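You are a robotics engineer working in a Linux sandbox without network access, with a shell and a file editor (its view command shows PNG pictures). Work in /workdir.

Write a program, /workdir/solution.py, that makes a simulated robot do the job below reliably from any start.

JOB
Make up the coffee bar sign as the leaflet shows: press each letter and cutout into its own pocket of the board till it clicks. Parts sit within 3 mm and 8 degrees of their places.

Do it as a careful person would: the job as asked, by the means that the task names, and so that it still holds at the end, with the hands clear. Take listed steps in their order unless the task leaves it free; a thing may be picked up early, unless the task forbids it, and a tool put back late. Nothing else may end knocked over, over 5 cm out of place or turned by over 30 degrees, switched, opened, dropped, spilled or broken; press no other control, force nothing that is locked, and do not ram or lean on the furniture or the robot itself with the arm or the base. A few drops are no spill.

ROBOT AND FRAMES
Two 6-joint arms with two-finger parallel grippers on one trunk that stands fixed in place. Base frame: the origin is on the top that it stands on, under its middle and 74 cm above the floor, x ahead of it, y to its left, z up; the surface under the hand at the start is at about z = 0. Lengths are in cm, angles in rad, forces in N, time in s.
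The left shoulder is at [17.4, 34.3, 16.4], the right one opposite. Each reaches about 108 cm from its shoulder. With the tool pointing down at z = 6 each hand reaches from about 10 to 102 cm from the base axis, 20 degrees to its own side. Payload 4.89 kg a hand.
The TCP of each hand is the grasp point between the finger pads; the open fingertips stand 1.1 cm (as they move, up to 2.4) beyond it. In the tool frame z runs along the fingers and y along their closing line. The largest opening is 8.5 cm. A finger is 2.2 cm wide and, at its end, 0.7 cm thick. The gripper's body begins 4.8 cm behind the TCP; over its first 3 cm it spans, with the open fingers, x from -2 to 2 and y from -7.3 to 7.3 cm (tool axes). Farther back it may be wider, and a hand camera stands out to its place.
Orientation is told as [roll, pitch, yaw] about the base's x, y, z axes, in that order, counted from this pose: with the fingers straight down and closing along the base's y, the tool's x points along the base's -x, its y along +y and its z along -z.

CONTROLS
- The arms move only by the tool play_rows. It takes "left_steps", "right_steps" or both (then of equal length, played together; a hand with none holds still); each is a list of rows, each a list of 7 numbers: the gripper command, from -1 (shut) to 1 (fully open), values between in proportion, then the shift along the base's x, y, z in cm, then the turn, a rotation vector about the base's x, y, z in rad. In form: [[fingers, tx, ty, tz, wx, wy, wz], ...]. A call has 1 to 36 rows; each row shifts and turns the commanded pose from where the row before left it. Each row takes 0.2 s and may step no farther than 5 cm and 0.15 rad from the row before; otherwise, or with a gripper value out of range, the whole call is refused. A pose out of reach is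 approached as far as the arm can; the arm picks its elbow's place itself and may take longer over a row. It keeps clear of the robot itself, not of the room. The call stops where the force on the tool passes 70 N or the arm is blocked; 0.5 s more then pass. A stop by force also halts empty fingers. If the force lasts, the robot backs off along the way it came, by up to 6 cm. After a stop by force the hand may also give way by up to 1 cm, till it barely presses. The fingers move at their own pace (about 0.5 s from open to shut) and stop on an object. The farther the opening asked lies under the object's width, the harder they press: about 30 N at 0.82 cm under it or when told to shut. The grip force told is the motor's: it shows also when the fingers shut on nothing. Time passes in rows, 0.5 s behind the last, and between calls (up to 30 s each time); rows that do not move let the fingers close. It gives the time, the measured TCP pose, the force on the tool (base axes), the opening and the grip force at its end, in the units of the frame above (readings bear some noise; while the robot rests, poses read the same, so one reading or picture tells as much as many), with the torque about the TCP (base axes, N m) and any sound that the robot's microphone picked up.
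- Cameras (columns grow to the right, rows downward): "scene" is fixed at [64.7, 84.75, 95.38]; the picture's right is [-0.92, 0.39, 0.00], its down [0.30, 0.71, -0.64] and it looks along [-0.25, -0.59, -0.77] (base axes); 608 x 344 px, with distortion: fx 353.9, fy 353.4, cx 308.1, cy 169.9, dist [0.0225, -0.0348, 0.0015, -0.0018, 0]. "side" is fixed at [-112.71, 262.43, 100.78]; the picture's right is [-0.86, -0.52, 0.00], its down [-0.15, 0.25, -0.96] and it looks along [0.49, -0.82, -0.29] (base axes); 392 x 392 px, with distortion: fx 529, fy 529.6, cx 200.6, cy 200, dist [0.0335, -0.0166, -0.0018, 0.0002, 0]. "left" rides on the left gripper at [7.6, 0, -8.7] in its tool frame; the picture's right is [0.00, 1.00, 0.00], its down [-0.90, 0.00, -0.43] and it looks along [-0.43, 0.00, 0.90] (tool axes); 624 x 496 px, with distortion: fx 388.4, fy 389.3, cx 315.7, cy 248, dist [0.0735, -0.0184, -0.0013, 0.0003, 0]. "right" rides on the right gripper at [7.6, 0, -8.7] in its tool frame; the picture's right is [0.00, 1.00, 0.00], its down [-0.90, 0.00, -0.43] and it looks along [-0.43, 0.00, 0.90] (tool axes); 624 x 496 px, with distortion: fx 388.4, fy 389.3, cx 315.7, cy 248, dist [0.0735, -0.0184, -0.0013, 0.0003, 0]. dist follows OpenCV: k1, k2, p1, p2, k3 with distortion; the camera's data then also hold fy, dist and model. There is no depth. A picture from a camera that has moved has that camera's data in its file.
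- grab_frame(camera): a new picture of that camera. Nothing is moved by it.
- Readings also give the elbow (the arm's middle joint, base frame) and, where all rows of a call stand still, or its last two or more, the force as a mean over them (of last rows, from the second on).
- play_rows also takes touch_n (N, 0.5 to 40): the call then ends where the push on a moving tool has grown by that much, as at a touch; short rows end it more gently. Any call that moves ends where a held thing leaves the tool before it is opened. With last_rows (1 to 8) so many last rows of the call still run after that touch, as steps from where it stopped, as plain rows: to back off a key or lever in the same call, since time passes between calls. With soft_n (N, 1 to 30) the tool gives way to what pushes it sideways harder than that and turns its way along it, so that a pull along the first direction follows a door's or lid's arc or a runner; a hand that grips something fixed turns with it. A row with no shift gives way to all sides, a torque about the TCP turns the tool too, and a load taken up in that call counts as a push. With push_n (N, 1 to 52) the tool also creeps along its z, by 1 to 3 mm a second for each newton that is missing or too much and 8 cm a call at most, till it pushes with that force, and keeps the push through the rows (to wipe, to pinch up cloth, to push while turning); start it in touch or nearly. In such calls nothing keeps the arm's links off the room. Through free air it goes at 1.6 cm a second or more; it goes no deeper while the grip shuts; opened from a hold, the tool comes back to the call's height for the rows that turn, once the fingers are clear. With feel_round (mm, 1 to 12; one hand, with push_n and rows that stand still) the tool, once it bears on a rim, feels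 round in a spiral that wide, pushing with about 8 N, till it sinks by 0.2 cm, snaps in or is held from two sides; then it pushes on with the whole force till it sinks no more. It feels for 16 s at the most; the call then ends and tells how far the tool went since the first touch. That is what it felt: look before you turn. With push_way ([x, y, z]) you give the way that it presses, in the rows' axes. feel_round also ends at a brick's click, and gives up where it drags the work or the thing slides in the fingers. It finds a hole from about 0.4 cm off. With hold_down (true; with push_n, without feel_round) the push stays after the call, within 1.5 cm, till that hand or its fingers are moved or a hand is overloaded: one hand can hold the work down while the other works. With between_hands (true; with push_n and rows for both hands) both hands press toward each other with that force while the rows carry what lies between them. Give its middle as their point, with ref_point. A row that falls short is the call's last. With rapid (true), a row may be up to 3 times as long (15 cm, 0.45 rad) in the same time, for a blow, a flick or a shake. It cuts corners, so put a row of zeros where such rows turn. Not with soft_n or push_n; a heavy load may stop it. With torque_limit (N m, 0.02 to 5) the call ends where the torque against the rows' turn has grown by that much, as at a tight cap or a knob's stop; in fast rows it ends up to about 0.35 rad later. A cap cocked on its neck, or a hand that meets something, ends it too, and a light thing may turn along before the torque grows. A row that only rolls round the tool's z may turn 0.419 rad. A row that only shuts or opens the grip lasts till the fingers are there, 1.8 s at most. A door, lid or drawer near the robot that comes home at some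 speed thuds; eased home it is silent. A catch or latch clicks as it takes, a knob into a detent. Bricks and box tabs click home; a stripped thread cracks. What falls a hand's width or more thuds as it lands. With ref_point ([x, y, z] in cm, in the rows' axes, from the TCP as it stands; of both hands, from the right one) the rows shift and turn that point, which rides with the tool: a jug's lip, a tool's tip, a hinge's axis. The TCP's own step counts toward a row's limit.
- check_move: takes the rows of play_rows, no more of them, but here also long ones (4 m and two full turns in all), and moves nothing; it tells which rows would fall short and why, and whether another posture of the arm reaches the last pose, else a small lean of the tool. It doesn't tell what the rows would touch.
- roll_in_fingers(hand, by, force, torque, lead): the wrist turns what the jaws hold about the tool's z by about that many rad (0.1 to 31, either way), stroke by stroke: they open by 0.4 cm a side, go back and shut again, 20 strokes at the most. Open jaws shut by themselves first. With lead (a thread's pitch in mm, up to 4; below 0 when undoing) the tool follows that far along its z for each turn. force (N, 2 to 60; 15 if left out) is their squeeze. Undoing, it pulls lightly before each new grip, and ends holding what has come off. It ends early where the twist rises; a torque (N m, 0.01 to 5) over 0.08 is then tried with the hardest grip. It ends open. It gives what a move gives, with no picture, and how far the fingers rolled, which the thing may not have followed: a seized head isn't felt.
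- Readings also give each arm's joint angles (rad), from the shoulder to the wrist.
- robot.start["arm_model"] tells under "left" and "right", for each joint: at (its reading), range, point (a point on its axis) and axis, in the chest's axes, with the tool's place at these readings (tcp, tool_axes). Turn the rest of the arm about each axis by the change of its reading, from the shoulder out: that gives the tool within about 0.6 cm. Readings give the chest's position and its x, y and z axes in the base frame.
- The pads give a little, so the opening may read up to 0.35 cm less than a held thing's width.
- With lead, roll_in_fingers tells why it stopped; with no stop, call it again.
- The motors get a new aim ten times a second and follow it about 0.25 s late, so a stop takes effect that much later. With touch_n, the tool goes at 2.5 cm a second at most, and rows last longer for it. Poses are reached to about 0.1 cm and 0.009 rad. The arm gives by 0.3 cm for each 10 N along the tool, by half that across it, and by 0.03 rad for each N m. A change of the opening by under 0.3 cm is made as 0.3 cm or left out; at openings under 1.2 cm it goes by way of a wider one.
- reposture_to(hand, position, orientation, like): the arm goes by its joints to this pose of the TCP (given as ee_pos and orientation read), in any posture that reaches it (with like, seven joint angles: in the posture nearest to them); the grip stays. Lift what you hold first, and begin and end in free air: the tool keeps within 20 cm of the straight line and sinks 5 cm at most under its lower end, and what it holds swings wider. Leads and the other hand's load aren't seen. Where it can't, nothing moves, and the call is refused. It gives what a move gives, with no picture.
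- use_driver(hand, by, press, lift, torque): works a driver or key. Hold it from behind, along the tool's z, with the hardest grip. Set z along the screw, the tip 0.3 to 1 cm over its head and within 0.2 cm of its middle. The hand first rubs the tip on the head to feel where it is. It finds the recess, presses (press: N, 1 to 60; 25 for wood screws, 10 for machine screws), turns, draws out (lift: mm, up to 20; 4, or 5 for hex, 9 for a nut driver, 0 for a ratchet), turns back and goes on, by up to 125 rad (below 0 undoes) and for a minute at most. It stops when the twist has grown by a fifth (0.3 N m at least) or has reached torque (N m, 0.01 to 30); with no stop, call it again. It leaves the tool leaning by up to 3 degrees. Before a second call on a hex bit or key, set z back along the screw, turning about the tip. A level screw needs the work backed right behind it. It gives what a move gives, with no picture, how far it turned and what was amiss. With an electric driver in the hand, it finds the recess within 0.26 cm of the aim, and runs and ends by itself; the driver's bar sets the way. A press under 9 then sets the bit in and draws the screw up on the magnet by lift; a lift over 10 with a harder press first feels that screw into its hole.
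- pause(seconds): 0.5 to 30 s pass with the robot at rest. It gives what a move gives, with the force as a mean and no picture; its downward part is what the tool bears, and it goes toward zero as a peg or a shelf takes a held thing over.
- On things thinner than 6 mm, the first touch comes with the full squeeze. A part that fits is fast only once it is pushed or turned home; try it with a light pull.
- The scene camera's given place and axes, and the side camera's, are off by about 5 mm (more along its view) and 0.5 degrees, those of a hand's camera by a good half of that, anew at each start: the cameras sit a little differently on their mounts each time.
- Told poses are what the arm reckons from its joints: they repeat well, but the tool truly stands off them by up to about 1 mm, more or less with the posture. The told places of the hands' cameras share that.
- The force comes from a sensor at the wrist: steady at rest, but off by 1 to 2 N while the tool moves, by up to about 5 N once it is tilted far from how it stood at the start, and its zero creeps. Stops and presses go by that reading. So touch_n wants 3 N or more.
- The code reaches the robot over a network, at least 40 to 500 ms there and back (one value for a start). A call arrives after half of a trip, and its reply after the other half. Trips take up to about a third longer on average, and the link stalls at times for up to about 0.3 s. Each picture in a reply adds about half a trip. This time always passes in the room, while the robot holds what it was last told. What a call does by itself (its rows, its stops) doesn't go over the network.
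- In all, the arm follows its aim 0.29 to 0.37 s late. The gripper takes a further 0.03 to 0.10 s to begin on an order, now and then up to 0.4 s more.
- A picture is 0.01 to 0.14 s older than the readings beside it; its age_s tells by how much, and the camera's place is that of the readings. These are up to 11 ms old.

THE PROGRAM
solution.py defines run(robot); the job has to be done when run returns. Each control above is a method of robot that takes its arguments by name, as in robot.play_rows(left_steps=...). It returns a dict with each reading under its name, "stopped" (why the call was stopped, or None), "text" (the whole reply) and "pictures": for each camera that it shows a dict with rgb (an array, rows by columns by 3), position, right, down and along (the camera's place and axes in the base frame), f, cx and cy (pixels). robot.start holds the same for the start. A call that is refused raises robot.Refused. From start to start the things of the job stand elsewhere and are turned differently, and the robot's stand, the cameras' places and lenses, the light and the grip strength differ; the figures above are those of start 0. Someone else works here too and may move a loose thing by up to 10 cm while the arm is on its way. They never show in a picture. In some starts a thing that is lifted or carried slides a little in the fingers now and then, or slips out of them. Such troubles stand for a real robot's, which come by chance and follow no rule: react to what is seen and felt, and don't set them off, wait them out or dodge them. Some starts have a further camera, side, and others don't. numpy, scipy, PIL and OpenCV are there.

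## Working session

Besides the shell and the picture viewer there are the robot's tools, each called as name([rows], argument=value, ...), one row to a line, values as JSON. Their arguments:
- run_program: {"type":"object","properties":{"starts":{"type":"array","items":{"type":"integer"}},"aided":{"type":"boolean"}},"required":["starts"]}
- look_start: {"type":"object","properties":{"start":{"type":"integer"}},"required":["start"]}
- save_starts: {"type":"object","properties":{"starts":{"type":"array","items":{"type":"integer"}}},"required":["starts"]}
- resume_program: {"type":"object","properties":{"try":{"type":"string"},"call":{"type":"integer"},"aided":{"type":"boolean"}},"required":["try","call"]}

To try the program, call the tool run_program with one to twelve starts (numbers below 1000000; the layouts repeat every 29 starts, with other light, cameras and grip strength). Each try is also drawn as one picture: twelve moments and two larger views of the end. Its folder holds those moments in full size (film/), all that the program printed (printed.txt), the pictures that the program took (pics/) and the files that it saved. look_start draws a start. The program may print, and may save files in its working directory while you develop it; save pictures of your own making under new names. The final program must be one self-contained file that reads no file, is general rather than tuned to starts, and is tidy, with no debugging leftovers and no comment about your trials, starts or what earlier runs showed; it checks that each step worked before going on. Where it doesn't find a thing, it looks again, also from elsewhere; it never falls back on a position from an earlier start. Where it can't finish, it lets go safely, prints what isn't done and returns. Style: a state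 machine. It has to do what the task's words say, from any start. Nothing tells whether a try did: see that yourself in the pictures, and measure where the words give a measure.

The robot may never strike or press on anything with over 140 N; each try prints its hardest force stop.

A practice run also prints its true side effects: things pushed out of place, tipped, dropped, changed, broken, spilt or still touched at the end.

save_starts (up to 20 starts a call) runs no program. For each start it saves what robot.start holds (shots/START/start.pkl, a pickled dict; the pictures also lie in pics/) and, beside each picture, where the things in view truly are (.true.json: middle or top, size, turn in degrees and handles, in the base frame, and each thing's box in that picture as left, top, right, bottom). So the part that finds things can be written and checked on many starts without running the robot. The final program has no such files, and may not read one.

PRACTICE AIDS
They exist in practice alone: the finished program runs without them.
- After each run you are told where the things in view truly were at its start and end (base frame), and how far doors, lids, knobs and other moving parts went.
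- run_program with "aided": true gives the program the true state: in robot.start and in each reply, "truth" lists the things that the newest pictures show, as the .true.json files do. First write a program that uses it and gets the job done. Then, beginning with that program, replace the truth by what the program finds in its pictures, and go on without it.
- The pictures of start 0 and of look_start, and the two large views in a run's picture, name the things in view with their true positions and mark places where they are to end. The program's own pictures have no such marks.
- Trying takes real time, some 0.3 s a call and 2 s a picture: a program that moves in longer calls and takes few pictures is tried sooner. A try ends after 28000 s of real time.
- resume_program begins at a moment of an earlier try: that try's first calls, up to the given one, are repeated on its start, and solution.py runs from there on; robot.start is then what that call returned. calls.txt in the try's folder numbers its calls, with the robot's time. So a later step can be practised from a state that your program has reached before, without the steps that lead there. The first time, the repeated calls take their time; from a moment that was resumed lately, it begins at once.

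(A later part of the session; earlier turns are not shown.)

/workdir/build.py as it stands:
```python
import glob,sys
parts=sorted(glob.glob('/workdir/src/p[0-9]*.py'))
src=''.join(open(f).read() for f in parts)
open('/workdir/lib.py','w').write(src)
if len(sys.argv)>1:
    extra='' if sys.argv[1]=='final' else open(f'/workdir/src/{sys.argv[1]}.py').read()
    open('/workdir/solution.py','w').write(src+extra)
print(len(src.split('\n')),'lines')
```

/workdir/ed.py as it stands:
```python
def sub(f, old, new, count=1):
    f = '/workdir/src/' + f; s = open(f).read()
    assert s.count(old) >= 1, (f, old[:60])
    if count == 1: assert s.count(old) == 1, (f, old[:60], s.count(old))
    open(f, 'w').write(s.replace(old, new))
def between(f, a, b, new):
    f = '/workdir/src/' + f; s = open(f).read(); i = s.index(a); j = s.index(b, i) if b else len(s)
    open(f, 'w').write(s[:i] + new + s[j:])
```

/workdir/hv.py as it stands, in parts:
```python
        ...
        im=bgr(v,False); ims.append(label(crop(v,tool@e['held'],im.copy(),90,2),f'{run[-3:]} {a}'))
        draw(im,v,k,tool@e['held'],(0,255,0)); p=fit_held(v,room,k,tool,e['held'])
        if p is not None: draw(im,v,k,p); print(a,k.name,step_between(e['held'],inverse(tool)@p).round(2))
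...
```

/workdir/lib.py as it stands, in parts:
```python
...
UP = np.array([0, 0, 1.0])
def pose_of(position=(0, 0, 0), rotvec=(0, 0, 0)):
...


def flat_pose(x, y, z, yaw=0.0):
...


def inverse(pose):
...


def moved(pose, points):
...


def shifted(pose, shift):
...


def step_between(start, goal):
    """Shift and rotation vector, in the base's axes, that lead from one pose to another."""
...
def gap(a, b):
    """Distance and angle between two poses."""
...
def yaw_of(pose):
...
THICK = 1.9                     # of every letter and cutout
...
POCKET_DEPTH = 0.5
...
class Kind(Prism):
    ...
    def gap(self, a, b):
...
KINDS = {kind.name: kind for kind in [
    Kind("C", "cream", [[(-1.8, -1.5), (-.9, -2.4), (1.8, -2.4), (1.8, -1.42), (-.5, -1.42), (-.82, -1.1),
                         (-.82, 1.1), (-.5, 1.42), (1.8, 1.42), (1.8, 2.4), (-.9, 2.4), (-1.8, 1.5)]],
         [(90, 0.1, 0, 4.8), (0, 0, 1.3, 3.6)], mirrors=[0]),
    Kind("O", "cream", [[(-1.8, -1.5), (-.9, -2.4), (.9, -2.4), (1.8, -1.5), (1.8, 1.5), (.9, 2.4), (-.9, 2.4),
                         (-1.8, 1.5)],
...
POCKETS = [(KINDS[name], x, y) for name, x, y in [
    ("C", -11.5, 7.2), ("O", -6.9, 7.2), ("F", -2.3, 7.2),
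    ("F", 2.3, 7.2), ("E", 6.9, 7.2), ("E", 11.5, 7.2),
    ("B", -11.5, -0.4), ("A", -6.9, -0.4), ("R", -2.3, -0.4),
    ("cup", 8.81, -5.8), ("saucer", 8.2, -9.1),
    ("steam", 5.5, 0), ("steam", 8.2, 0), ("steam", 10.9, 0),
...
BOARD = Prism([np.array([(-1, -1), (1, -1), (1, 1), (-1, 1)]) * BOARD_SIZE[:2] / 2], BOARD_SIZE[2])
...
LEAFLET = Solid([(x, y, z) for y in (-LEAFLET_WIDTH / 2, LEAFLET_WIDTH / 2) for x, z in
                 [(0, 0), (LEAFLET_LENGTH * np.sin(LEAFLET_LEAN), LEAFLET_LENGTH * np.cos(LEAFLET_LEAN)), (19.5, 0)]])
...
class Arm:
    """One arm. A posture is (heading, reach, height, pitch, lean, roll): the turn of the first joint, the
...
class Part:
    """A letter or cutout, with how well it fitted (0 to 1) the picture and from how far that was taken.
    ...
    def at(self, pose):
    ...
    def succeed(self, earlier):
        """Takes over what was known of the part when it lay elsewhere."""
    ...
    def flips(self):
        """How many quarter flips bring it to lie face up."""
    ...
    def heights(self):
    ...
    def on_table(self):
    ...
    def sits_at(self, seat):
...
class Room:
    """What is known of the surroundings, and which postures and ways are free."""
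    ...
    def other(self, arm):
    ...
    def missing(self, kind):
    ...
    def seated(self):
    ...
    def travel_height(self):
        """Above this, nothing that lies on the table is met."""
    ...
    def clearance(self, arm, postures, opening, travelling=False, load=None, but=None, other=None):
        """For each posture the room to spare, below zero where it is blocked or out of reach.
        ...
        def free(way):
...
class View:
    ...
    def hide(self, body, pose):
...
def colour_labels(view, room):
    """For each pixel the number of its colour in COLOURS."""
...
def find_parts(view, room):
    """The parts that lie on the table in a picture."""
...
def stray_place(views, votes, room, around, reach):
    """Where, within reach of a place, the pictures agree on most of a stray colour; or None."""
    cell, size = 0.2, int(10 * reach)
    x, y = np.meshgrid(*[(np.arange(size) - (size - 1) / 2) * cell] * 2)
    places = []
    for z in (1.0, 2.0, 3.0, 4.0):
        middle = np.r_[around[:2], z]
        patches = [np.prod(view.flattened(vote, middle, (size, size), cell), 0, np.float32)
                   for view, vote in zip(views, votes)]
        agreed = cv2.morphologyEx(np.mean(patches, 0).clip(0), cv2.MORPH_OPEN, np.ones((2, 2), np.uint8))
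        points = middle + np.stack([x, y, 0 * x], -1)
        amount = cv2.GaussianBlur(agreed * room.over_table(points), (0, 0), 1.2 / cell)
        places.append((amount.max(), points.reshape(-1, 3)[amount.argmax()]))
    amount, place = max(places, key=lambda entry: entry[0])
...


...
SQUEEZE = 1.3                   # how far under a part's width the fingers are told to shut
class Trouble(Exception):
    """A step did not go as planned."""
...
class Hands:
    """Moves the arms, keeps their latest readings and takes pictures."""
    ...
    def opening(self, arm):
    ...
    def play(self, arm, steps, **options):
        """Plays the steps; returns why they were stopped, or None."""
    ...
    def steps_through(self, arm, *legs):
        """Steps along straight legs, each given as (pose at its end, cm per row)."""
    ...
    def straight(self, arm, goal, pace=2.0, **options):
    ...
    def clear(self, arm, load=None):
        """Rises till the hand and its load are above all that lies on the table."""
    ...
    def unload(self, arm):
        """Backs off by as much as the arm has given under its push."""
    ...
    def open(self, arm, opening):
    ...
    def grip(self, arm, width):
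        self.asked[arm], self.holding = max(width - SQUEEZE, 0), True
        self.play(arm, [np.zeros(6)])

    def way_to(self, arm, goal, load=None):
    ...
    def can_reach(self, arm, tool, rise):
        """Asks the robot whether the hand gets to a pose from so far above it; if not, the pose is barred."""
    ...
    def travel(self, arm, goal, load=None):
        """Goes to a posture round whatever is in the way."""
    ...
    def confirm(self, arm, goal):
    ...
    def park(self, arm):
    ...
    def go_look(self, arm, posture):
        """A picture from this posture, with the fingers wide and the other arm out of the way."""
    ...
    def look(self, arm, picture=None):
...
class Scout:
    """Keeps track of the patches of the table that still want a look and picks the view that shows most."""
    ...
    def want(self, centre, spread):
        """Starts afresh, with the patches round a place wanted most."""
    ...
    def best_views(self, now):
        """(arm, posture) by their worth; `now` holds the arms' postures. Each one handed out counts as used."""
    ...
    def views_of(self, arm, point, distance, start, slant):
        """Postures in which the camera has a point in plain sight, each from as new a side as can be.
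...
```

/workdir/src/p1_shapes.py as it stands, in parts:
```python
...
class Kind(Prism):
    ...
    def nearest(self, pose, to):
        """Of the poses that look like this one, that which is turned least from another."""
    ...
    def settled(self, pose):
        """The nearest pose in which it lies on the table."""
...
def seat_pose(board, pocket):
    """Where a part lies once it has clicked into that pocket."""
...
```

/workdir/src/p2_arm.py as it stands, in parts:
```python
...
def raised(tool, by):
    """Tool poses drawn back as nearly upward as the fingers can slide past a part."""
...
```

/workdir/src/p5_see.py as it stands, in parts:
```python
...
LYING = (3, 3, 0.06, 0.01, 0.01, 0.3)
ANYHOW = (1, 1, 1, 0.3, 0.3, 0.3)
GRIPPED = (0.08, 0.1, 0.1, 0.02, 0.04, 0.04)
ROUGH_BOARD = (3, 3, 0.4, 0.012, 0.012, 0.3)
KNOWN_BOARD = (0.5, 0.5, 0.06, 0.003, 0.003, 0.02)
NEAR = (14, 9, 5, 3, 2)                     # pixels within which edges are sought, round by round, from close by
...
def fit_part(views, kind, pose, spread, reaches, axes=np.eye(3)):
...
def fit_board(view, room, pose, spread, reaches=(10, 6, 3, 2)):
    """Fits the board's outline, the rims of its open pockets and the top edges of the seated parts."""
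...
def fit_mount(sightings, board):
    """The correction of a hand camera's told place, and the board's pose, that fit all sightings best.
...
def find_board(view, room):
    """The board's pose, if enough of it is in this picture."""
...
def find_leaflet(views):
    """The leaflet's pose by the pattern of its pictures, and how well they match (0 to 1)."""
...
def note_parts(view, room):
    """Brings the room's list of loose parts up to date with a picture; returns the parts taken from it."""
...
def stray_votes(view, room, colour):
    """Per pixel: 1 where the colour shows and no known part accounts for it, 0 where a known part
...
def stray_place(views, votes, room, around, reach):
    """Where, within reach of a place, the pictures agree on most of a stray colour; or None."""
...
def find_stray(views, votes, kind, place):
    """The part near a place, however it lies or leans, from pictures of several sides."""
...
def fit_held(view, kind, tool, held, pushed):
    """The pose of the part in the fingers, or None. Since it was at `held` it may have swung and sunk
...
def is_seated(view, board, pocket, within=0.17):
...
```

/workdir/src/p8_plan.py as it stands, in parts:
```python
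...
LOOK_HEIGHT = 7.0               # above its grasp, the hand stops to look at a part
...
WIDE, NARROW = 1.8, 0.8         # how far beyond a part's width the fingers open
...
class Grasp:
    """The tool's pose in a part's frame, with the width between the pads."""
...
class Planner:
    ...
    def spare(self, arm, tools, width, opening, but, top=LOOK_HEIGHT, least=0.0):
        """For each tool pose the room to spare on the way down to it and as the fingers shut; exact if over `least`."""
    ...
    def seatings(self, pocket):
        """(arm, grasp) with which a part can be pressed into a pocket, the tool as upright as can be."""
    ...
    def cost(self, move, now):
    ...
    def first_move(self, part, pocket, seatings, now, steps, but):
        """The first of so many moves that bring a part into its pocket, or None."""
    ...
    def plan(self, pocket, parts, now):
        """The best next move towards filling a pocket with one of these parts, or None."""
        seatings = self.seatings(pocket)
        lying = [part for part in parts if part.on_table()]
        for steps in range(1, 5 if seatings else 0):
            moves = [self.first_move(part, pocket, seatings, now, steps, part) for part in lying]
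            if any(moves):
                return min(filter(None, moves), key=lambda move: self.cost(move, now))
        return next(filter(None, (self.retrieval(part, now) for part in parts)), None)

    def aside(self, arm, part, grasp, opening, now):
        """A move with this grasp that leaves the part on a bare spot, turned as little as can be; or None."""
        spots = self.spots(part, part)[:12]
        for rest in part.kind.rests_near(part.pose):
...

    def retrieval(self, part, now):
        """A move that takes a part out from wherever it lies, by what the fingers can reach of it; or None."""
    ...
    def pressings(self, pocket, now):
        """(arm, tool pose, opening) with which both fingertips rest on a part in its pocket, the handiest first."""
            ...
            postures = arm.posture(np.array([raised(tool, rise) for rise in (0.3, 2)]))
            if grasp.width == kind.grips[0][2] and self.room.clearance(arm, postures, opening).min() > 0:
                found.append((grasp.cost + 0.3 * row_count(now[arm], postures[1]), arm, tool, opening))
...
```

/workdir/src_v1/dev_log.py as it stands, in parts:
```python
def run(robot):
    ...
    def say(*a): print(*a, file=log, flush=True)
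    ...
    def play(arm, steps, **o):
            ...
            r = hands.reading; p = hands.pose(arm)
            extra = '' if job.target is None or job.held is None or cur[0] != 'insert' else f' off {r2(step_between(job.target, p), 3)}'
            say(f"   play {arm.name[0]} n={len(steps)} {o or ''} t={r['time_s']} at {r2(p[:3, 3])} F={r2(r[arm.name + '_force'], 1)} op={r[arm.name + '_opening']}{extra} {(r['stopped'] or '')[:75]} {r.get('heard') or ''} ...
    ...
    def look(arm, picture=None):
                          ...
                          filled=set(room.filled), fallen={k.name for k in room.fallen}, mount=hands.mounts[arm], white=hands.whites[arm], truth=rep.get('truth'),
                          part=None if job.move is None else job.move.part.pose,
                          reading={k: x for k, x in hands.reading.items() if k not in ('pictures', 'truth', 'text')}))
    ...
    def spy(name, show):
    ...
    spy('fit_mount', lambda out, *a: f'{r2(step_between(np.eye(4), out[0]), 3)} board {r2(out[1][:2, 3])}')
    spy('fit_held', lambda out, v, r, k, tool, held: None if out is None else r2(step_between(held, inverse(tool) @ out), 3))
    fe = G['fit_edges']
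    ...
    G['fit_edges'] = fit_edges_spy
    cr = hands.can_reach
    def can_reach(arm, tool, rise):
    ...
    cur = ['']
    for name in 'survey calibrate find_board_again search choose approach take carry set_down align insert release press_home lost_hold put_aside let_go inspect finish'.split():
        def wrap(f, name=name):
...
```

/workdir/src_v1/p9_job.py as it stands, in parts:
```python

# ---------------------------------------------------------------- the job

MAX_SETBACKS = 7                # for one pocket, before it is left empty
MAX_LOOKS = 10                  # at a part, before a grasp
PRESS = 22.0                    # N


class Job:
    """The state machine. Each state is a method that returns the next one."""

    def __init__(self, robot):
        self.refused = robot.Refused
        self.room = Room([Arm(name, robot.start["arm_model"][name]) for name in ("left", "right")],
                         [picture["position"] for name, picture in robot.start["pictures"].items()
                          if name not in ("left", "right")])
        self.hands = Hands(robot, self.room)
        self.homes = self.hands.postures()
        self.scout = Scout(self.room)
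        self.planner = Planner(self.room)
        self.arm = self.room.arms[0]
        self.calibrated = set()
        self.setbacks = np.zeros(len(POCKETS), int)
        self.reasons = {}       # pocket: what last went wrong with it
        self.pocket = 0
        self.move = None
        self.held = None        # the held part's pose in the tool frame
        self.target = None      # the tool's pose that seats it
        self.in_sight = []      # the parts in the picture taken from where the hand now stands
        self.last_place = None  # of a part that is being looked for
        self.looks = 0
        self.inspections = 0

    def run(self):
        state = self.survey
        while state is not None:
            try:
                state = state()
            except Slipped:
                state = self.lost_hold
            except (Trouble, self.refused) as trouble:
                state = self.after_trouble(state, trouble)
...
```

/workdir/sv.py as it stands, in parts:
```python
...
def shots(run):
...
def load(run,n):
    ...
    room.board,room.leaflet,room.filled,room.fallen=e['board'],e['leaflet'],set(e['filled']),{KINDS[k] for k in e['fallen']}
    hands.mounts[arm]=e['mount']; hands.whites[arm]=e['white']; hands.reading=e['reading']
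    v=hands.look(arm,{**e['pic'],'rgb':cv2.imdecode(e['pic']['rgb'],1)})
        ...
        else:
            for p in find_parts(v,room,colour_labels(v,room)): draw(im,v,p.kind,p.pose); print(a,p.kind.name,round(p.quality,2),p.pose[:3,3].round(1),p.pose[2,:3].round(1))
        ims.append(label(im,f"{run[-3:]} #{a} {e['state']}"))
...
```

```bash
cd /workdir && python - <<'E'
from ed import *
sub('p8_plan.py','if grasp.width == kind.grips[0][2] and self.room.clearance(arm, postures, opening).min() > 0:','if self.room.clearance(arm, postures, opening).min() > 0:')
between('p8_plan.py','''        seatings = self.seatings(pocket)
        lying''','    def aside(','''        seatings = self.seatings(pocket)
        if not seatings:
            return None
        strays = [part for part in parts if not part.on_table()]
        for steps in range(1, 0 if strays else 5):
            moves = [self.first_move(part, pocket, seatings, now, steps, part) for part in parts]
            if any(moves):
                return min(filter(None, moves), key=lambda move: self.cost(move, now))
        return next(filter(None, (self.retrieval(part, now) for part in strays or parts)), None)

''')
sub('p8_plan.py','''"""The best next move towards filling a pocket with one of these parts, or None."""''',
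 '''"""The best next move towards filling a pocket with one of these parts, or None.
        A stray, which does not lie flat on the table, is taken out of the way first."""''')
open('src/p9_job.py','w').write('''

# ---------------------------------------------------------------- the job

MAX_SETBACKS = 9                # for one pocket, before it is left empty
PRESS, HARD_PRESS = 22.0, 40.0  # on a held part, and with the fingertips
# Where a part is tried, in cm along the tool's x and y, while it comes down on its pocket's rim.
PROBES = ([(0, 0), (0.2, 0), (-0.2, 0), (0, 0)] + [(x, y) for x in (0.1, -0.1) for y in (0.18, -0.18)]
          + [(0.4, 0), (-0.4, 0), (0, 0.36), (0, -0.36)])


class Job:
    """The state machine. Each state is a method that returns the next one."""

    def __init__(self, robot):
        self.refused = robot.Refused
        self.room = Room([Arm(name, robot.start["arm_model"][name]) for name in ("left", "right")],
                         [picture["position"] for name, picture in robot.start["pictures"].items()
                          if name not in ("left", "right")])
        self.hands = Hands(robot, self.room)
        self.homes = self.hands.postures()
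        self.scout = Scout(self.room)
        self.planner = Planner(self.room)
        self.arm = self.room.arms[0]
        self.calibrated = set()
        self.setbacks = np.zeros(len(POCKETS), int)
        self.reasons = {}       # pocket: what last went wrong with it
        self.pocket = 0
        self.move = None
        self.held = None        # the held part's pose in the tool frame
        self.pushed = False     # whether it has been pushed on since that was measured
        self.target = None      # the tool's pose that seats it
        self.in_sight = []      # the parts in the picture taken from where the hand now stands
        self.lost = None        # the part that is being looked for, where it last was
        self.looks = 0          # at a part, since the last grasp
        self.set_downs = 0      # for this pocket, since the last setback
        self.inspections = 0

    def run(self):
        state = self.survey
        while state is not None:
            try:
                state = state()
            except Slipped:
                state = self.lost_hold
            except (Trouble, self.refused) as trouble:
                state = self.after_trouble(state, trouble)
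        self.report()

    @property
    def kind(self):
        return POCKETS[self.pocket][0]

    @property
    def seat(self):
        return seat_pose(self.room.board, self.pocket)

    def candidates(self):
        return [part for part in self.room.loose if part.kind is self.kind]

    def setback(self, reason):
        self.setbacks[self.pocket] += 1
        self.reasons[self.pocket] = reason
        self.set_downs = 0

    def after_trouble(self, state, trouble):
        self.setback(str(trouble))
        if state == self.finish or self.setbacks.max() > 3 * MAX_SETBACKS:
            return None
        if self.held is not None:
            give_up = state == self.put_aside or self.setbacks[self.pocket] > MAX_SETBACKS + 2
            return self.let_go if give_up else self.put_aside
        if self.room.leaflet is None:
            return self.survey if self.setbacks.max() < 3 else self.finish
        return self.choose

    # ---- looking

    def note(self, view):
        room = self.room
        self.scout.note(view)
        found = note_parts(view, room)
        room.right_wall = min([room.right_wall] + [part.pose[1, 3] - 26 for part in found if part.quality > 0.6])
        return found

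    def look_round(self):
        """A picture from above of whatever the scout wants most."""
        for self.arm, posture in self.scout.best_views(self.hands.postures()):
            return self.hands.go_look(self.arm, posture)
        raise Trouble("there is no free place to look from")

    def looks_at(self, point, distance, count, slant=0.0, arms=None):
        """Pictures of a point from different sides."""
        for arm in arms or (self.arm, self.room.other(self.arm)):
            postures = self.scout.views_of(arm, point, distance, self.hands.posture(arm), slant)
            for posture in itertools.islice(postures, count):
                self.arm, count = arm, count - 1
                yield self.hands.go_look(arm, posture)

    def registered(self, view):
        """The view, its camera's place corrected by the board if that is in sight."""
        board, share, count = fit_board(view, self.room, self.room.board, KNOWN_BOARD)
        if share > 0.5 and count > 60:
            view.camera = self.room.board @ inverse(board) @ view.camera
        return view

    def survey(self):
        """Finds the board and the leaflet from high above, and then the parts."""
        room, hands = self.room, self.hands
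        balls = room.arms[1].balls(hands.posture(room.arms[1]))
        room.right_wall = min(room.right_wall, (balls[:, 1] - balls[:, 3]).min() - 1)
        for arm in room.arms:
            hands.rise(arm, Scout.HIGH + 2 - hands.pose(arm)[2, 3])
        self.scout.want(np.array([32, 0]), 40)
        views = []
        while room.board is None:
            if len(views) == 10:
                raise Trouble("the board was not found")
            views.append(self.look_round())
            room.board = find_board(views[-1], room)
        middle = room.board[1, 3]
        room.right_wall = min(room.right_wall, middle - 70)
        for aside in (0, 15, -15):
            views += self.looks_at(np.array([60, middle + aside, 10]), 46, 1)
            leaflet, score = find_leaflet(views[-4:])
            if score > 0.38:
                break
        else:
            raise Trouble("the leaflet was not found")
        room.leaflet = leaflet
        self.scout.want(room.board[:3, 3], 45)
        for view in views:
            view.hide(LEAFLET, leaflet)
            self.note(view)
        for _ in range(9):
            sure = [part.kind for part in room.loose if part.quality > 0.55]
            if all(sure.count(kind) >= room.missing(kind) for kind in KINDS.values()):
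                break
            self.note(self.look_round())
        return self.choose

    def calibrate(self):
        """Finds out how the hand's camera sits, from the board as seen from several sides."""
        room, arm, sightings = self.room, self.move.arm, []
        for view in self.looks_at(room.board[:3, 3], 27, 5, arms=[arm]):
            pose, share, count = max((fit_board(view, room, shifted(room.board, (x, y, 0)), ROUGH_BOARD)
                                      for x in (-0.7, 0, 0.7) for y in (-0.7, 0, 0.7)), key=lambda fit: fit[1])
            if share > 0.6 and count > 100:
                sightings.append((view.told, inverse(view.camera) @ pose))
            if len(sightings) == 3:
                break
        if len(sightings) < 2:
            return self.find_board_again
        self.hands.mounts[arm], room.board = fit_mount(sightings, room.board)
        self.calibrated.add(arm)
        return self.approach

    def find_board_again(self):
        self.setback("the board was not where it had been")
        for view in self.looks_at(self.room.board[:3, 3], 42, 4):
            board = find_board(view, self.room)
            if board is not None:
                self.room.board = board
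                return self.choose
        raise Trouble("the board was not found")

    def locate(self):
        """Looks for a part near where it last was: from above and, unless it lies flat, from all round."""
        room, lost, known = self.room, self.lost, self.candidates()
        place, colour, self.lost = np.r_[lost.pose[:2, 3], THICK], lost.kind.colour, None
        room.fallen.add(lost.kind)
        before = [part for part in room.loose if part.kind.colour == colour]
        for view in map(self.registered, self.looks_at(place, 30, 2)):
            fresh = [part for part in self.note(view) if part.kind.colour == colour
                     and all(old.kind is not part.kind or gap(old.pose, part.pose)[0] > 2 for old in before)]
            for part in fresh:
                if part.kind is lost.kind and part.quality > 0.7:
                    part.succeed(lost)
                    return self.approach
                room.loose.remove(part)
            seen = stray_place([view], [stray_votes(view, room, colour)], room, place, 14)
            if seen is not None:
                place = seen
                break
        views = list(map(self.registered, self.looks_at(place, 22, 4, slant=-0.3)))
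        votes = [stray_votes(view, room, colour) for view in views]
        place = stray_place(views, votes, room, place, 8) if len(views) > 1 else None
        part = None if place is None else find_stray(views, votes, lost.kind, place)
        if part is not None and part.quality > 0.3:
            part.succeed(lost)
            room.loose.append(part)
        return self.approach

    def search(self):
        """Looks for a part all over the table, and on the board."""
        room = self.room
        self.scout.want(room.board[:3, 3], 40)
        for number in range(14):
            if number == 4:
                room.fallen.add(self.kind)
                views = list(map(self.registered, self.looks_at(room.board[:3, 3], 36, 3)))
                place = stray_place(views, [stray_votes(view, room, self.kind.colour) for view in views],
                                    room, room.board[:3, 3], 20) if views else None
                if place is not None and self.setbacks[self.pocket] % 2:
                    self.setback("the part was not where it had been")
                    self.lost = Part(self.kind, pose_of(place))
                    return self.locate
            self.note(self.look_round())
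            if self.candidates():
                return self.approach
        self.setbacks[self.pocket] += 2
        raise Trouble("the part was not found")

    # ---- fetching a part

    def choose(self):
        """The next pocket in the leaflet's order."""
        waiting = [i for i in range(len(POCKETS)) if i not in self.room.filled and self.setbacks[i] < MAX_SETBACKS]
        if not waiting:
            return self.inspect
        if self.pocket != waiting[0]:
            self.pocket, self.lost, self.set_downs = waiting[0], None, 0
        self.in_sight, self.looks = [], 0
        return self.approach

    def lose_track(self, part, reason):
        """Forgets where a part is, so that it is looked for anew."""
        self.room.loose = [other for other in self.room.loose if other is not part]
        self.lost = part
        raise Trouble(reason)

    def approach(self):
        """Goes above a part and looks, till the picture shows the part below the hand."""
        hands, parts = self.hands, self.candidates()
        if self.lost is not None:
            return self.locate
        if not parts:
            return self.search
        if any(part.sits_at(self.seat) and part.flips() == 0 for part in parts):
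            return self.press_home
        move = self.move = self.planner.plan(self.pocket, parts, hands.postures())
        if move is None:
            self.lose_track(parts[-1], "no hand can bring the part to its pocket")
        if move.arm not in self.calibrated:
            return self.calibrate
        part, above = move.part, raised(move.pick, LOOK_HEIGHT)
        distance, angle = gap(hands.pose(move.arm), above)
        if part in self.in_sight and distance < 1.2 and angle < 0.25:
            return self.take
        self.arm = move.arm
        hands.park(self.room.other(self.arm))
        hands.clear(self.arm)
        hands.asked[self.arm] = move.opening
        if not (hands.can_reach(self.arm, move.pick, LOOK_HEIGHT)
                and hands.can_reach(self.arm, move.goal @ move.grasp.tool, 4.5)):
            return self.approach
        self.looks += 1
        if self.looks > 5:
            self.lose_track(part, "the part could not be made out")
        hands.travel(self.arm, self.arm.posture(above))
        if not part.on_table():
            return self.take
        return self.look_below

    def look_below(self):
        """Measures the part that is to be taken, which may have been moved meanwhile."""
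        view, part = self.hands.look(self.arm), self.move.part
        self.in_sight = [found for found in self.note(view) if found.quality > 0.5]
        if part in self.room.loose:
            pose, share, _ = fit_part([view], part.kind, part.pose, LYING, NEAR)
            if share > 0.6:
                part.pose = part.kind.settled(pose)
                self.in_sight.append(part)
        elif not any(found.kind is part.kind for found in self.in_sight) and not self.candidates():
            self.lost = part
        return self.approach

    def take(self):
        """Sinks round the part, makes sure that it is between the fingers and grips it."""
        hands, arm, move, part = self.hands, self.arm, self.move, self.move.part
        self.in_sight, hands.asked[arm] = [], move.opening
        if hands.play(arm, hands.steps_through(arm, (raised(move.pick, 4), 0.5), (move.pick, 0.5)), touch_n=6):
            hands.straight(arm, raised(hands.pose(arm), 3))
            self.lose_track(part, "the fingers met something on the way down")
        hands.confirm(arm, move.pick)
        flat = part.on_table()
        if flat:
            pose, share, _ = fit_part([hands.look(arm)], part.kind, part.pose, LYING, NEAR)
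            distance, angle = gap(pose, part.pose)
            if share < 0.55 or distance > 0.45 or angle > 0.15:
                return self.approach
            part.pose = pose
        self.room.loose.remove(part)
        tool, self.looks, self.pushed = hands.pose(arm), 0, False
        self.held = inverse(move.grasp.tool)
        self.held[[0, 2], 3] = (inverse(tool) @ part.pose)[[0, 2], 3]
        hands.grip(arm, move.grasp.width)
        if not flat:
            return self.lift_stray
        if not -0.5 < hands.opening(arm) - move.grasp.width < 0.35:
            return self.lost_hold
        tool = hands.pose(arm)
        pose, share, _ = fit_part([hands.look(arm)], part.kind, tool @ self.held, IN_FINGERS, NEAR[1:])
        if share > 0.5:
            self.held = inverse(tool) @ pose
        return self.carry

    def lift_stray(self):
        """Lifts gently a part that lay on the board or leant on something."""
        hands, arm, move = self.hands, self.arm, self.move
        start = hands.pose(arm)
        if not hands.straight(arm, raised(start, 1.5), 0.1, touch_n=5):
            return self.carry
        hands.straight(arm, start, 0.2)
        if not move.part.sits_at(self.seat):
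            return self.lost_hold
        hands.clicked = True    # a part that holds fast in its pocket is home
        return self.release

    def load(self):
        return moved(self.held, self.kind.corners)

    def carry(self):
        """Brings the part, low above the table, over the place where it is to go."""
        goal = self.move.goal
        rise = self.room.travel_height() + 0.3 - self.move.part.at(goal).heights()[0]
        self.hands.travel(self.arm, self.arm.posture(shifted(goal @ self.move.grasp.tool, rise * UP)), self.load())
        return self.set_down if self.move.pocket is None else self.align

    def lower(self, tool):
        """Sinks to a tool pose, then on till the held part rests on something."""
        hands, arm = self.hands, self.arm
        tool = shifted(tool, -moved(tool, self.load())[:, 2].min() * UP)
        hands.play(arm, hands.steps_through(arm, (shifted(tool, 0.9 * UP), 0.4), (shifted(tool, -0.4 * UP), 0.1)),
                   touch_n=4)
        hands.unload(arm)
        return hands.pose(arm)[2, 3] - tool[2, 3]

    def set_down(self):
        """Leaves the part on the table, so that it can be taken in a better way."""
        hands, arm, move = self.hands, self.arm, self.move
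        self.planner.used_spots.append(move.goal[:3, 3] * (1, 1, 0))
        if self.lower(move.goal @ move.grasp.tool) > 1.3:
            raise Trouble("something lay where the part was to be set down")
        part = move.part.at(self.kind.settled(hands.pose(arm) @ self.held))
        self.room.loose.append(part)
        self.held = None
        hands.open(arm, hands.opening(arm) + NARROW + 0.1)
        hands.clear(arm)
        self.set_downs += 1
        if self.set_downs > 4:
            raise Trouble("no grasp was found that suits the pocket")
        return self.approach

    # ---- seating it

    def align(self):
        """Measures the part and the board in one picture and works out where the tool has to go."""
        room, hands, arm, width = self.room, self.hands, self.arm, self.move.grasp.width
        view, tool = hands.look(arm), hands.pose(arm)
        pose = fit_held(view, self.kind, tool, self.held, self.pushed)
        if pose is None or abs(hands.opening(arm) - width + 0.1) > 0.45:
            raise Trouble("the part has turned in the fingers")
        self.held, self.pushed = inverse(tool) @ pose, False
        view.hide(self.kind, pose)
        board, share, count = fit_board(view, room, room.board, KNOWN_BOARD, NEAR)
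        if share < 0.55 or count < 30:
            self.calibrated.discard(arm)
            raise Trouble("the pocket could not be made out")
        room.board = flat_pose(*board[:2, 3], BOARD.half, yaw_of(board))
        self.target = self.kind.nearest(seat_pose(board, self.pocket), pose) @ inverse(self.held)
        if self.planner.spare(arm, self.target[None], width, width + NARROW, None, 3, -0.2)[0] <= -0.2:
            raise Trouble("the part has slid too far in the fingers")
        return self.insert

    def depth(self):
        """How far the held part reaches into its pocket."""
        return self.target[2, 3] + POCKET_DEPTH - self.hands.pose(self.arm)[2, 3]

    def insert(self):
        """Lowers the part till it sinks into its pocket, and presses till it clicks."""
        hands, arm, rim = self.hands, self.arm, 0.0
        hands.clicked = False
        level = shifted(self.target, (hands.pose(arm) - self.target)[2, 3] * UP)
        ready = shifted(self.target, (POCKET_DEPTH + 0.9) * UP)
        if hands.play(arm, hands.steps_through(arm, (level, 0.5), (ready, 0.5)), touch_n=6):
            raise Trouble("something was in the way above the pocket")
        for x, y in PROBES:
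            aim = shifted(self.target, (x * self.target[:3, 0] + y * self.target[:3, 1]) * (1, 1, 0))
            if self.depth() > -0.8 or x or y:
                up = shifted(hands.pose(arm), 0.7 * UP)
                hands.play(arm, hands.steps_through(arm, (up, 0.4), (shifted(aim, (up - aim)[2, 3] * UP), 0.4)))
            # half of the miss is the joints' play, which is gone with the next move
            trim = 0.5 * (aim - hands.pose(arm))[:2, 3]
            sinks = [(0, 0, -0.12, 0, 0, 0)] * round((0.65 - self.depth()) / 0.12)
            hands.play(arm, [(*trim, -0.2, 0, 0, 0)] + sinks, touch_n=4)
            if hands.clicked or self.depth() > rim + 0.12:
                return self.press
            rim = min(rim, self.depth())
        return self.withdraw

    def press(self):
        hands, arm = self.hands, self.arm
        if not hands.clicked:
            hands.press(arm, PRESS)
        hands.unload(arm)
        self.pushed = True
        return self.release if hands.clicked or self.depth() > 0.3 else self.withdraw

    def withdraw(self):
        self.setback("the part did not go into its pocket")
        self.hands.clear(self.arm, self.load())
        return self.align if self.setbacks[self.pocket] % 2 else self.put_aside

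    def release(self):
        """Lets go of the part in its pocket; one that has not clicked is looked at and pressed again."""
        room, hands, arm = self.room, self.hands, self.arm
        part, self.held = self.move.part.at(self.seat), None
        hands.open(arm, self.move.grasp.width + NARROW)
        hands.clear(arm)
        if hands.clicked:
            room.filled.add(self.pocket)
            return self.choose
        room.loose.append(part)
        if not is_seated(hands.look(arm), room.board, self.pocket, 0.3):
            self.lose_track(part, "the part did not go into its pocket")
        return self.press_home

    def press_on(self, pocket):
        """Presses with the fingertips on the part in a pocket; returns how far it then stands proud."""
        hands = self.hands
        for self.arm, tool, opening in self.planner.pressings(pocket, hands.postures())[:1]:
            hands.park(self.room.other(self.arm))
            hands.clear(self.arm)
            hands.asked[self.arm] = opening
            hands.travel(self.arm, self.arm.posture(raised(tool, 2)))
            hands.clicked = False
            hands.straight(self.arm, raised(tool, -0.4), 0.15, touch_n=4)
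            hands.press(self.arm, HARD_PRESS)
            hands.unload(self.arm)
            proud = hands.pose(self.arm)[2, 3] - tool[2, 3]
            hands.rise(self.arm, 2)
            return proud
        raise Trouble("no hand can press the part home")

    def press_home(self):
        """Presses a part that lies loose in its pocket. If it does not click there, it is face down."""
        room = self.room
        part = next(part for part in self.candidates() if part.sits_at(self.seat))
        room.loose.remove(part)
        try:
            proud = self.press_on(self.pocket)
        finally:
            room.loose.append(part)
        if self.hands.clicked:
            room.loose.remove(part)
            room.filled.add(self.pocket)
            return self.choose
        if abs(proud) > 0.3:
            self.lose_track(part, "the part did not click")
        part.pose, part.face_known = self.seat @ (self.kind.mirrors + self.kind.turns)[0], True
        raise Trouble("the part did not click")

    # ---- mishaps

    def lost_hold(self):
        """The fingers hold nothing, or hold the part askew: they open, and the part is looked for."""
        hands, arm = self.hands, self.arm
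        self.lost, self.held = self.move.part.at(hands.pose(arm) @ self.held), None
        if hands.holding:
            hands.open(arm, max(self.move.opening, hands.opening(arm) + NARROW))
        hands.straight(arm, raised(hands.pose(arm), 3))
        raise Trouble("the part slipped from the fingers")

    def put_aside(self):
        hands, arm = self.hands, self.arm
        hands.clear(arm, self.load())
        part, grasp = self.move.part.at(hands.pose(arm) @ self.held), Grasp(inverse(self.held), hands.opening(arm), 0)
        move = self.planner.aside(arm, part, grasp, self.move.opening, hands.postures())
        if move is None:
            raise Trouble("there is no free place for the part")
        self.move = move
        self.room.fallen.add(self.kind)
        return self.carry

    def let_go(self):
        """Lowers the part where it is, till it rests on something."""
        self.lower(self.hands.pose(self.arm))
        return self.lost_hold

    # ---- the end

    def inspect(self):
        """Presses again wherever a part may have come loose, and looks the sign over."""
        room, pops = self.room, self.hands.pops
        self.inspections += 1
        if self.inspections > 4 or not room.filled:
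            return self.finish
        for self.pocket in sorted(room.filled):
            if any(np.linalg.norm((self.seat[:3, 3] - place)[:2]) < 7 for place in pops):
                self.press_on(self.pocket)
        pops.clear()
        doubtful = set(room.filled)
        for view in map(self.registered, self.looks_at(room.board[:3, 3], 32, 4)):
            doubtful -= {i for i in doubtful if is_seated(view, room.board, i)}
        for self.pocket in sorted(doubtful):
            views = map(self.registered, self.looks_at(self.seat[:3, 3], 22, 2))
            if not any(is_seated(view, room.board, self.pocket, 0.25) for view in views):
                room.filled.remove(self.pocket)
                self.lose_track(Part(self.kind, self.seat), "the part has left its pocket")
        return self.finish

    def finish(self):
        """Takes both hands clear, back to where they began if the way is free."""
        for arm in (self.arm, self.room.other(self.arm)):
            self.hands.clear(arm)
            home = self.room.leaflet is not None and self.hands.way_to(arm, self.homes[arm])
            self.hands.travel(arm, self.homes[arm] if home else arm.parked)
        return None

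    def report(self):
        for i, (kind, _, _) in enumerate(POCKETS):
            if i not in self.room.filled:
                print(f"Not done: the {kind.name} of pocket {i + 1}; {self.reasons.get(i, 'its turn never came')}.")
        print(f"{len(self.room.filled)} of {len(POCKETS)} parts are seated.")


def run(robot):
    Job(robot).run()
''')
sub('p5_see.py','GRIPPED = (','IN_FINGERS = (0.3, 0.3, 0.06, 0.01, 0.01, 0.06)\nGRIPPED = (')
E
python build.py && python -c "import lib"
```

```text
2150 lines
```

```bash
cd /workdir && python - <<'E'
from ed import *
J='p9_job.py'
sub(J,'''        if state == self.finish or self.setbacks.max() > 3 * MAX_SETBACKS:
            return None
''','''        if state == self.finish:
            return None
        if self.setbacks.max() > 3 * MAX_SETBACKS:
            return self.finish
''')
sub(J,'''        room, lost, known = self.room, self.lost, self.candidates()
''','''        room, lost = self.room, self.lost
''')
between(J,'    def search(self):','    # ---- fetching','''    def search(self):
        """Looks for a part all over the table, and then on the board."""
        room, middle = self.room, self.room.board[:3, 3]
        self.scout.want(middle, 40)
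        for number in range(14):
            if number == 4:
                room.fallen.add(self.kind)
            self.note(self.look_round())
            if self.candidates():
                return self.approach
        views = list(map(self.registered, self.looks_at(middle, 36, 3)))
        place = stray_place(views, [stray_votes(view, room, self.kind.colour) for view in views], room, middle, 22)
        if place is not None:
            self.lost = Part(self.kind, pose_of(place))
        self.setbacks[self.pocket] += 2
        raise Trouble("the part was not found")

''')
sub(J,'''        place = stray_place(views, votes, room, place, 8) if len(views) > 1 else None
''','''        place = stray_place(views, votes, room, place, 8)
''')
sub('p5_see.py','''    cell, size = 0.2, int(10 * reach)
''','''    if not views:
        return None
    cell, size = 0.2, int(10 * reach)
''')
sub(J,'''        if any(part.sits_at(self.seat) and part.flips() == 0 for part in parts):
''','''        if any(part.sits_at(self.seat) and part.flips() == 0 and part is not self.pressed for part in parts):
''')
sub(J,'''        self.looks = 0          # at''','''        self.pressed = None     # the part that did not click when it was pressed last
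        self.looks = 0          # at''')
between(J,'        view, part = self.hands.look(self.arm), self.move.part','    def take(self):','''        view, part, count = self.hands.look(self.arm), self.move.part, len(self.candidates())
        self.in_sight = [found for found in self.note(view) if found.quality > 0.5]
        if part in self.room.loose:
            pose, share, _ = fit_part([view], part.kind, part.pose, LYING, NEAR)
            if share < 0.6:
                self.lose_track(part, "the part could not be made out")
            part.pose = part.kind.settled(pose)
            self.in_sight.append(part)
        elif len(self.candidates()) < count:
            self.lost = part
        return self.approach

''')
between(J,'        hands, arm, move = self.hands, self.arm, self.move\n        start = hands.pose(arm)','    def load(self):','''        hands, arm = self.hands, self.arm
        start = hands.pose(arm)
        if not hands.straight(arm, raised(start, 1.5), 0.1, touch_n=8):
            return self.carry
        hands.straight(arm, start, 0.2)
        return self.lost_hold

''')
sub(J,'''        hands.unload(arm)
        return hands.pose(arm)[2, 3] - tool[2, 3]
''','''        hands.unload(arm)
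''')
sub(J,'''        if self.lower(move.goal @ move.grasp.tool) > 1.3:
            raise Trouble("something lay where the part was to be set down")
        part = move.part.at(self.kind.settled(hands.pose(arm) @ self.held))
        self.room.loose.append(part)
''','''        self.lower(move.goal @ move.grasp.tool)
        self.room.loose.append(move.part.at(self.kind.settled(hands.pose(arm) @ self.held)))
''')
sub(J,'''        hands.clicked = False
        level =''','''        level =''')
sub(J,'''        for x, y in PROBES:
''','''        for tries, (x, y) in enumerate(PROBES):
''')
sub(J,'if self.depth() > -0.8 or x or y:','if tries:')
between(J,'        room = self.room\n        part = next(part for part in self.candidates() if part.sits_at','        if self.hands.clicked:\n            room.loose.remove','''        room = self.room
        part = self.pressed = next(part for part in self.candidates() if part.sits_at(self.seat))
        proud = self.press_on(self.pocket)
''')
between(J,'        hands, arm = self.hands, self.arm\n        self.lost, self.held =','    def put_aside','''        hands, arm = self.hands, self.arm
        if hands.clicked:
            return self.release
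        self.lost, self.held = self.move.part.at(hands.pose(arm) @ self.held), None
        hands.open(arm, max(hands.opening(arm), self.move.grasp.width) + 0.6)
        hands.straight(arm, raised(hands.pose(arm), 3))
        raise Trouble("the part slipped from the fingers")

''')
between(J,'        """Presses again wherever','    def finish(self):','''        """Looks the sign over, and presses again on any part that looks odd or may have come loose."""
        room, pops = self.room, self.hands.pops
        self.inspections += 1
        if self.inspections > 4 or not room.filled:
            return self.finish
        doubtful = set(room.filled)
        for view in map(self.registered, self.looks_at(room.board[:3, 3], 32, 4)):
            doubtful -= {i for i in doubtful if is_seated(view, room.board, i)}
            if not doubtful:
                break
        for self.pocket in sorted(room.filled):
            if self.pocket in doubtful or any(np.linalg.norm((self.seat[:3, 3] - pop)[:2]) < 7 for pop in pops):
                if abs(self.press_on(self.pocket)) > 0.3:
                    room.filled.remove(self.pocket)
                    self.lose_track(Part(self.kind, self.seat), "the part has left its pocket")
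        return self.finish

''')
sub('p6_hands.py','''        self.asked[arm], self.holding = max(width - SQUEEZE, 0), True
''','''        self.asked[arm], self.holding, self.clicked = max(width - SQUEEZE, 0), True, False
''')
D='dev_log.py'
sub(D,"""if job.target is None or job.held is None or cur[0] != 'insert'""","""if job.target is None or job.held is None or cur[0] not in ('insert', 'press')""")
sub(D,"""part=None if job.move is None else job.move.part.pose,""","""part=None if job.move is None else job.move.part.pose, loose=[(p.kind.name, p.pose, p.quality, p.distance) for p in room.loose],""")
between(D,"    spy('fit_held'","    cr = hands.can_reach","""    spy('fit_held', lambda out, v, k, tool, held, pushed: None if out is None else r2(step_between(held, inverse(tool) @ out), 3))
    spy('stray_place', lambda out, *a: None if out is None else r2(out))
    spy('is_seated', lambda out, v, b, i, *a: f'{i} {out}')
    def true_of(kind):
        ts = [t for t in (shots[-1]['truth'] or []) if t['name'].lower().split()[0] == kind.name.lower() or t['name'].lower().split()[1:2] == [kind.name.lower()]] if shots and isinstance(shots[-1]['truth'], list) else []
        return [(t['centre'], t['yaw'], t['tilt']) for t in ts]
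    spy('find_stray', lambda out, vs, votes, kind, place: f'q={out.quality:.2f} {r2(out.pose[:3, 3])} tilt {np.degrees(np.arccos(out.pose[2, 2].clip(-1, 1))):.0f} yaw {np.degrees(yaw_of(out.pose)):.0f} table={out.on_table()} seat={out.sits_at(job.seat)} true {true_of(kind)}')
    fp = G['fit_part']
    def fit_part_spy(views, kind, pose, spread, reaches, *a):
        out = fp(views, kind, pose, spread, reaches, *a)
        if reaches is NEAR or spread is IN_FINGERS: say(f'      near fit {r2(step_between(pose, out[0]), 3)} {out[1]:.2f} {out[2]:.0f}')
        return out
    G['fit_part'] = fit_part_spy
    if STRESS:
        rng = np.random.default_rng(int(abs(robot.start['left_ee_pos'][0]) * 100 + robot.start['pictures']['left']['f'] * 10)); dropped = set(); carry0 = job.carry
        def carry():
            if job.move.pocket is None or job.pocket in dropped or rng.random() > STRESS: return carry0()
            dropped.add(job.pocket); nxt = carry0(); arm = job.arm
            off = np.r_[rng.normal(size=2) * rng.choice([0.3, 3, 6]), 0]; v = np.r_[rng.normal(size=2) * rng.choice([0.0, 0.5, 1.5]), 0, 0, 0, 0].clip(-3, 3)
            goal = shifted(hands.pose(arm), off); end = shifted(goal, 3 * v[:3])
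            if room.clearance(arm, arm.posture(np.array([goal, end])), 7, True).min() > -0.5: hands.straight(arm, goal)
            else: v = v * 0
            hands.holding = False; hands.asked[arm] = job.move.grasp.width + 0.6
            say('STRESS drop', r2(off), r2(v[:2])); hands.play(arm, [v] * 3)
            raise Slipped
        job.carry = carry
""")
sub(D,"'survey calibrate find_board_again search choose approach take carry set_down align insert release press_home lost_hold put_aside let_go inspect finish'","'survey calibrate find_board_again locate search choose approach look_below take lift_stray carry set_down align insert press withdraw release press_home lost_hold put_aside let_go inspect finish'")
sub(D,"\n\ndef run(robot):","\n\nSTRESS = 0\n\n\ndef run(robot):")
open('build.py','w').write('''import glob,sys
parts=sorted(glob.glob('/workdir/src/p[0-9]*.py'))
src=''.join(open(f).read() for f in parts)
open('/workdir/lib.py','w').write(src)
if len(sys.argv)>1:
    extra='' if sys.argv[1]=='final' else open(f'/workdir/src/{sys.argv[1]}.py').read()
    if sys.argv[2:]: extra=extra.replace('STRESS = 0','STRESS = '+sys.argv[2])
    open('/workdir/solution.py','w').write(src+extra)
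print(len(src.split('\\n')),'lines')
''')
s=open('sv.py').read()
s=s.replace("find_parts(v,room,colour_labels(v,room))","find_parts(v,room)").replace("    hands.mounts[arm]=","    room.loose=[Part(KINDS[k],*r) for k,*r in e.get('loose',[])]\n    hands.mounts[arm]=")
open('sv.py','w').write(s)
s=open('hv.py').read()
s=s.replace("fit_held(v,room,k,tool,e['held'])","fit_held(v,k,tool,e['held'],False)")
open('hv.py','w').write(s)
E
python build.py dev_log && python -m pyflakes lib.py 2>/dev/null | head; cat > t_held.py <<'E'
from sv import *
import time
for run in ['014_start116','014_start126','014_start127','014_start133']:
    out=[]
    for e in shots(run):
        if e['state']!='align': continue
        e,room,hands,arm,v=load(run,e['n']); k=POCKETS[e['pocket']][0]; tool=hands.pose(arm)
        t=time.time(); p=fit_held(v,k,tool,e['held'],False); t=time.time()-t
        d=None if p is None else step_between(e['held'],inverse(tool)@p)
        out.append(f"{e['n']}{k.name[:2]}:"+('None' if d is None else f"{d[0]:.2f},{d[1]:.2f},{d[2]:.2f},{d[4]:.2f}"))
    print(run,' '.join(out),round(t,2))
E
python t_held.py; python -c "
import pickle
s=pickle.load(open('/workdir/runs/014_start127/shots.pkl','rb')); print(s[3]['truth'])"
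```

```text
2141 lines
014_start116 12C:-0.08,-0.06,-0.06,0.00 15O:-0.01,-0.07,0.02,-0.01 18F:0.01,-0.14,-0.05,0.01 21F:0.11,0.12,0.01,0.02 24E:0.18,0.13,0.03,0.05 30E:-0.08,0.04,-0.03,0.01 33B:-0.00,0.07,-0.03,0.02 36A:0.13,-0.01,-0.02,-0.03 40R:0.02,0.04,0.02,-0.01 46cu:0.01,-0.08,0.35,-0.08 100st:0.02,0.13,0.02,-0.01 103st:0.04,0.06,0.01,0.01 106st:0.05,0.01,0.02,0.01 109be:-0.02,0.12,-0.03,-0.01 112be:0.02,0.15,0.05,0.00 0.06
014_start126 13C:0.00,0.11,0.01,-0.00 16O:0.17,0.03,0.05,-0.02 19F:0.11,0.02,0.03,-0.01 25F:-0.12,-0.00,-0.02,0.01 28E:0.01,-0.07,-0.01,0.00 34E:0.06,-0.02,0.06,-0.00 37B:0.02,-0.02,-0.01,-0.00 43A:-0.08,-0.05,-0.04,0.01 46R:0.02,0.03,-0.02,-0.01 49cu:0.00,0.05,-0.00,-0.01 101sa:-0.07,-0.07,0.01,-0.00 104st:-0.10,-0.06,-0.07,0.02 107st:0.07,0.01,0.04,-0.02 180be:-0.05,0.00,-0.03,0.01 184be:-0.02,0.02,-0.01,-0.00 0.06
014_start127 9C:-0.10,-0.08,-0.03,-0.01 15O:-0.02,-0.10,-0.02,0.01 18F:0.04,-0.10,0.02,-0.00 29F:-0.05,-0.03,-0.05,-0.02 32E:-0.10,-0.03,-0.03,0.00 38E:-0.01,0.02,0.06,0.02 41B:-0.06,-0.01,-0.04,-0.00 44A:-0.10,-0.02,0.07,0.01 47R:0.00,-0.04,0.01,-0.01 50cu:0.25,0.01,0.73,0.08 62sa:0.01,-0.03,0.01,0.01 70st:0.00,-0.07,-0.01,-0.00 79st:-0.05,0.02,-0.07,-0.00 125be:-0.03,-0.06,-0.02,0.01 129be:-0.03,-0.03,-0.04,0.00 132be:-0.07,-0.05,-0.07,0.00 136be:-0.00,-0.10,0.01,0.00 0.06
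014_start133 13C:-0.07,-0.12,-0.03,0.01 22O:0.03,-0.00,0.02,0.01 25F:-0.02,-0.07,-0.04,0.00 28F:0.03,-0.06,-0.07,-0.01 31E:0.08,0.02,-0.04,0.00 34E:-0.00,0.03,0.03,-0.01 37B:0.04,-0.02,0.06,0.01 40A:0.04,0.06,-0.01,0.00 46R:-0.07,-0.07,-0.05,0.00 49cu:-0.00,-0.03,-0.00,0.00 65sa:-0.02,-0.05,0.04,0.01 68st:-0.01,0.09,-0.02,-0.01 71st:0.00,0.05,0.00,-0.00 75st:0.03,0.06,0.02,-0.01 79st:0.03,-0.07,0.01,-0.01 83st:0.00,0.05,0.00,-0.01 89st:-0.00,-0.01,0.03,0.01 92be:0.03,-0.06,0.04,-0.01 97be:-0.01,-0.02,-0.01,-0.01 101be:0.01,-0.02,0.01,-0.01 107be:0.02,-0.11,0.03,-0.01 111be:0.00,0.02,0.01,-0.01 115be:-0.02,-0.02,-0.02,-0.01 120be:0.02,-0.03,0.03,-0.01 124be:-0.02,0.07,-0.01,-0.01 0.06
None
```

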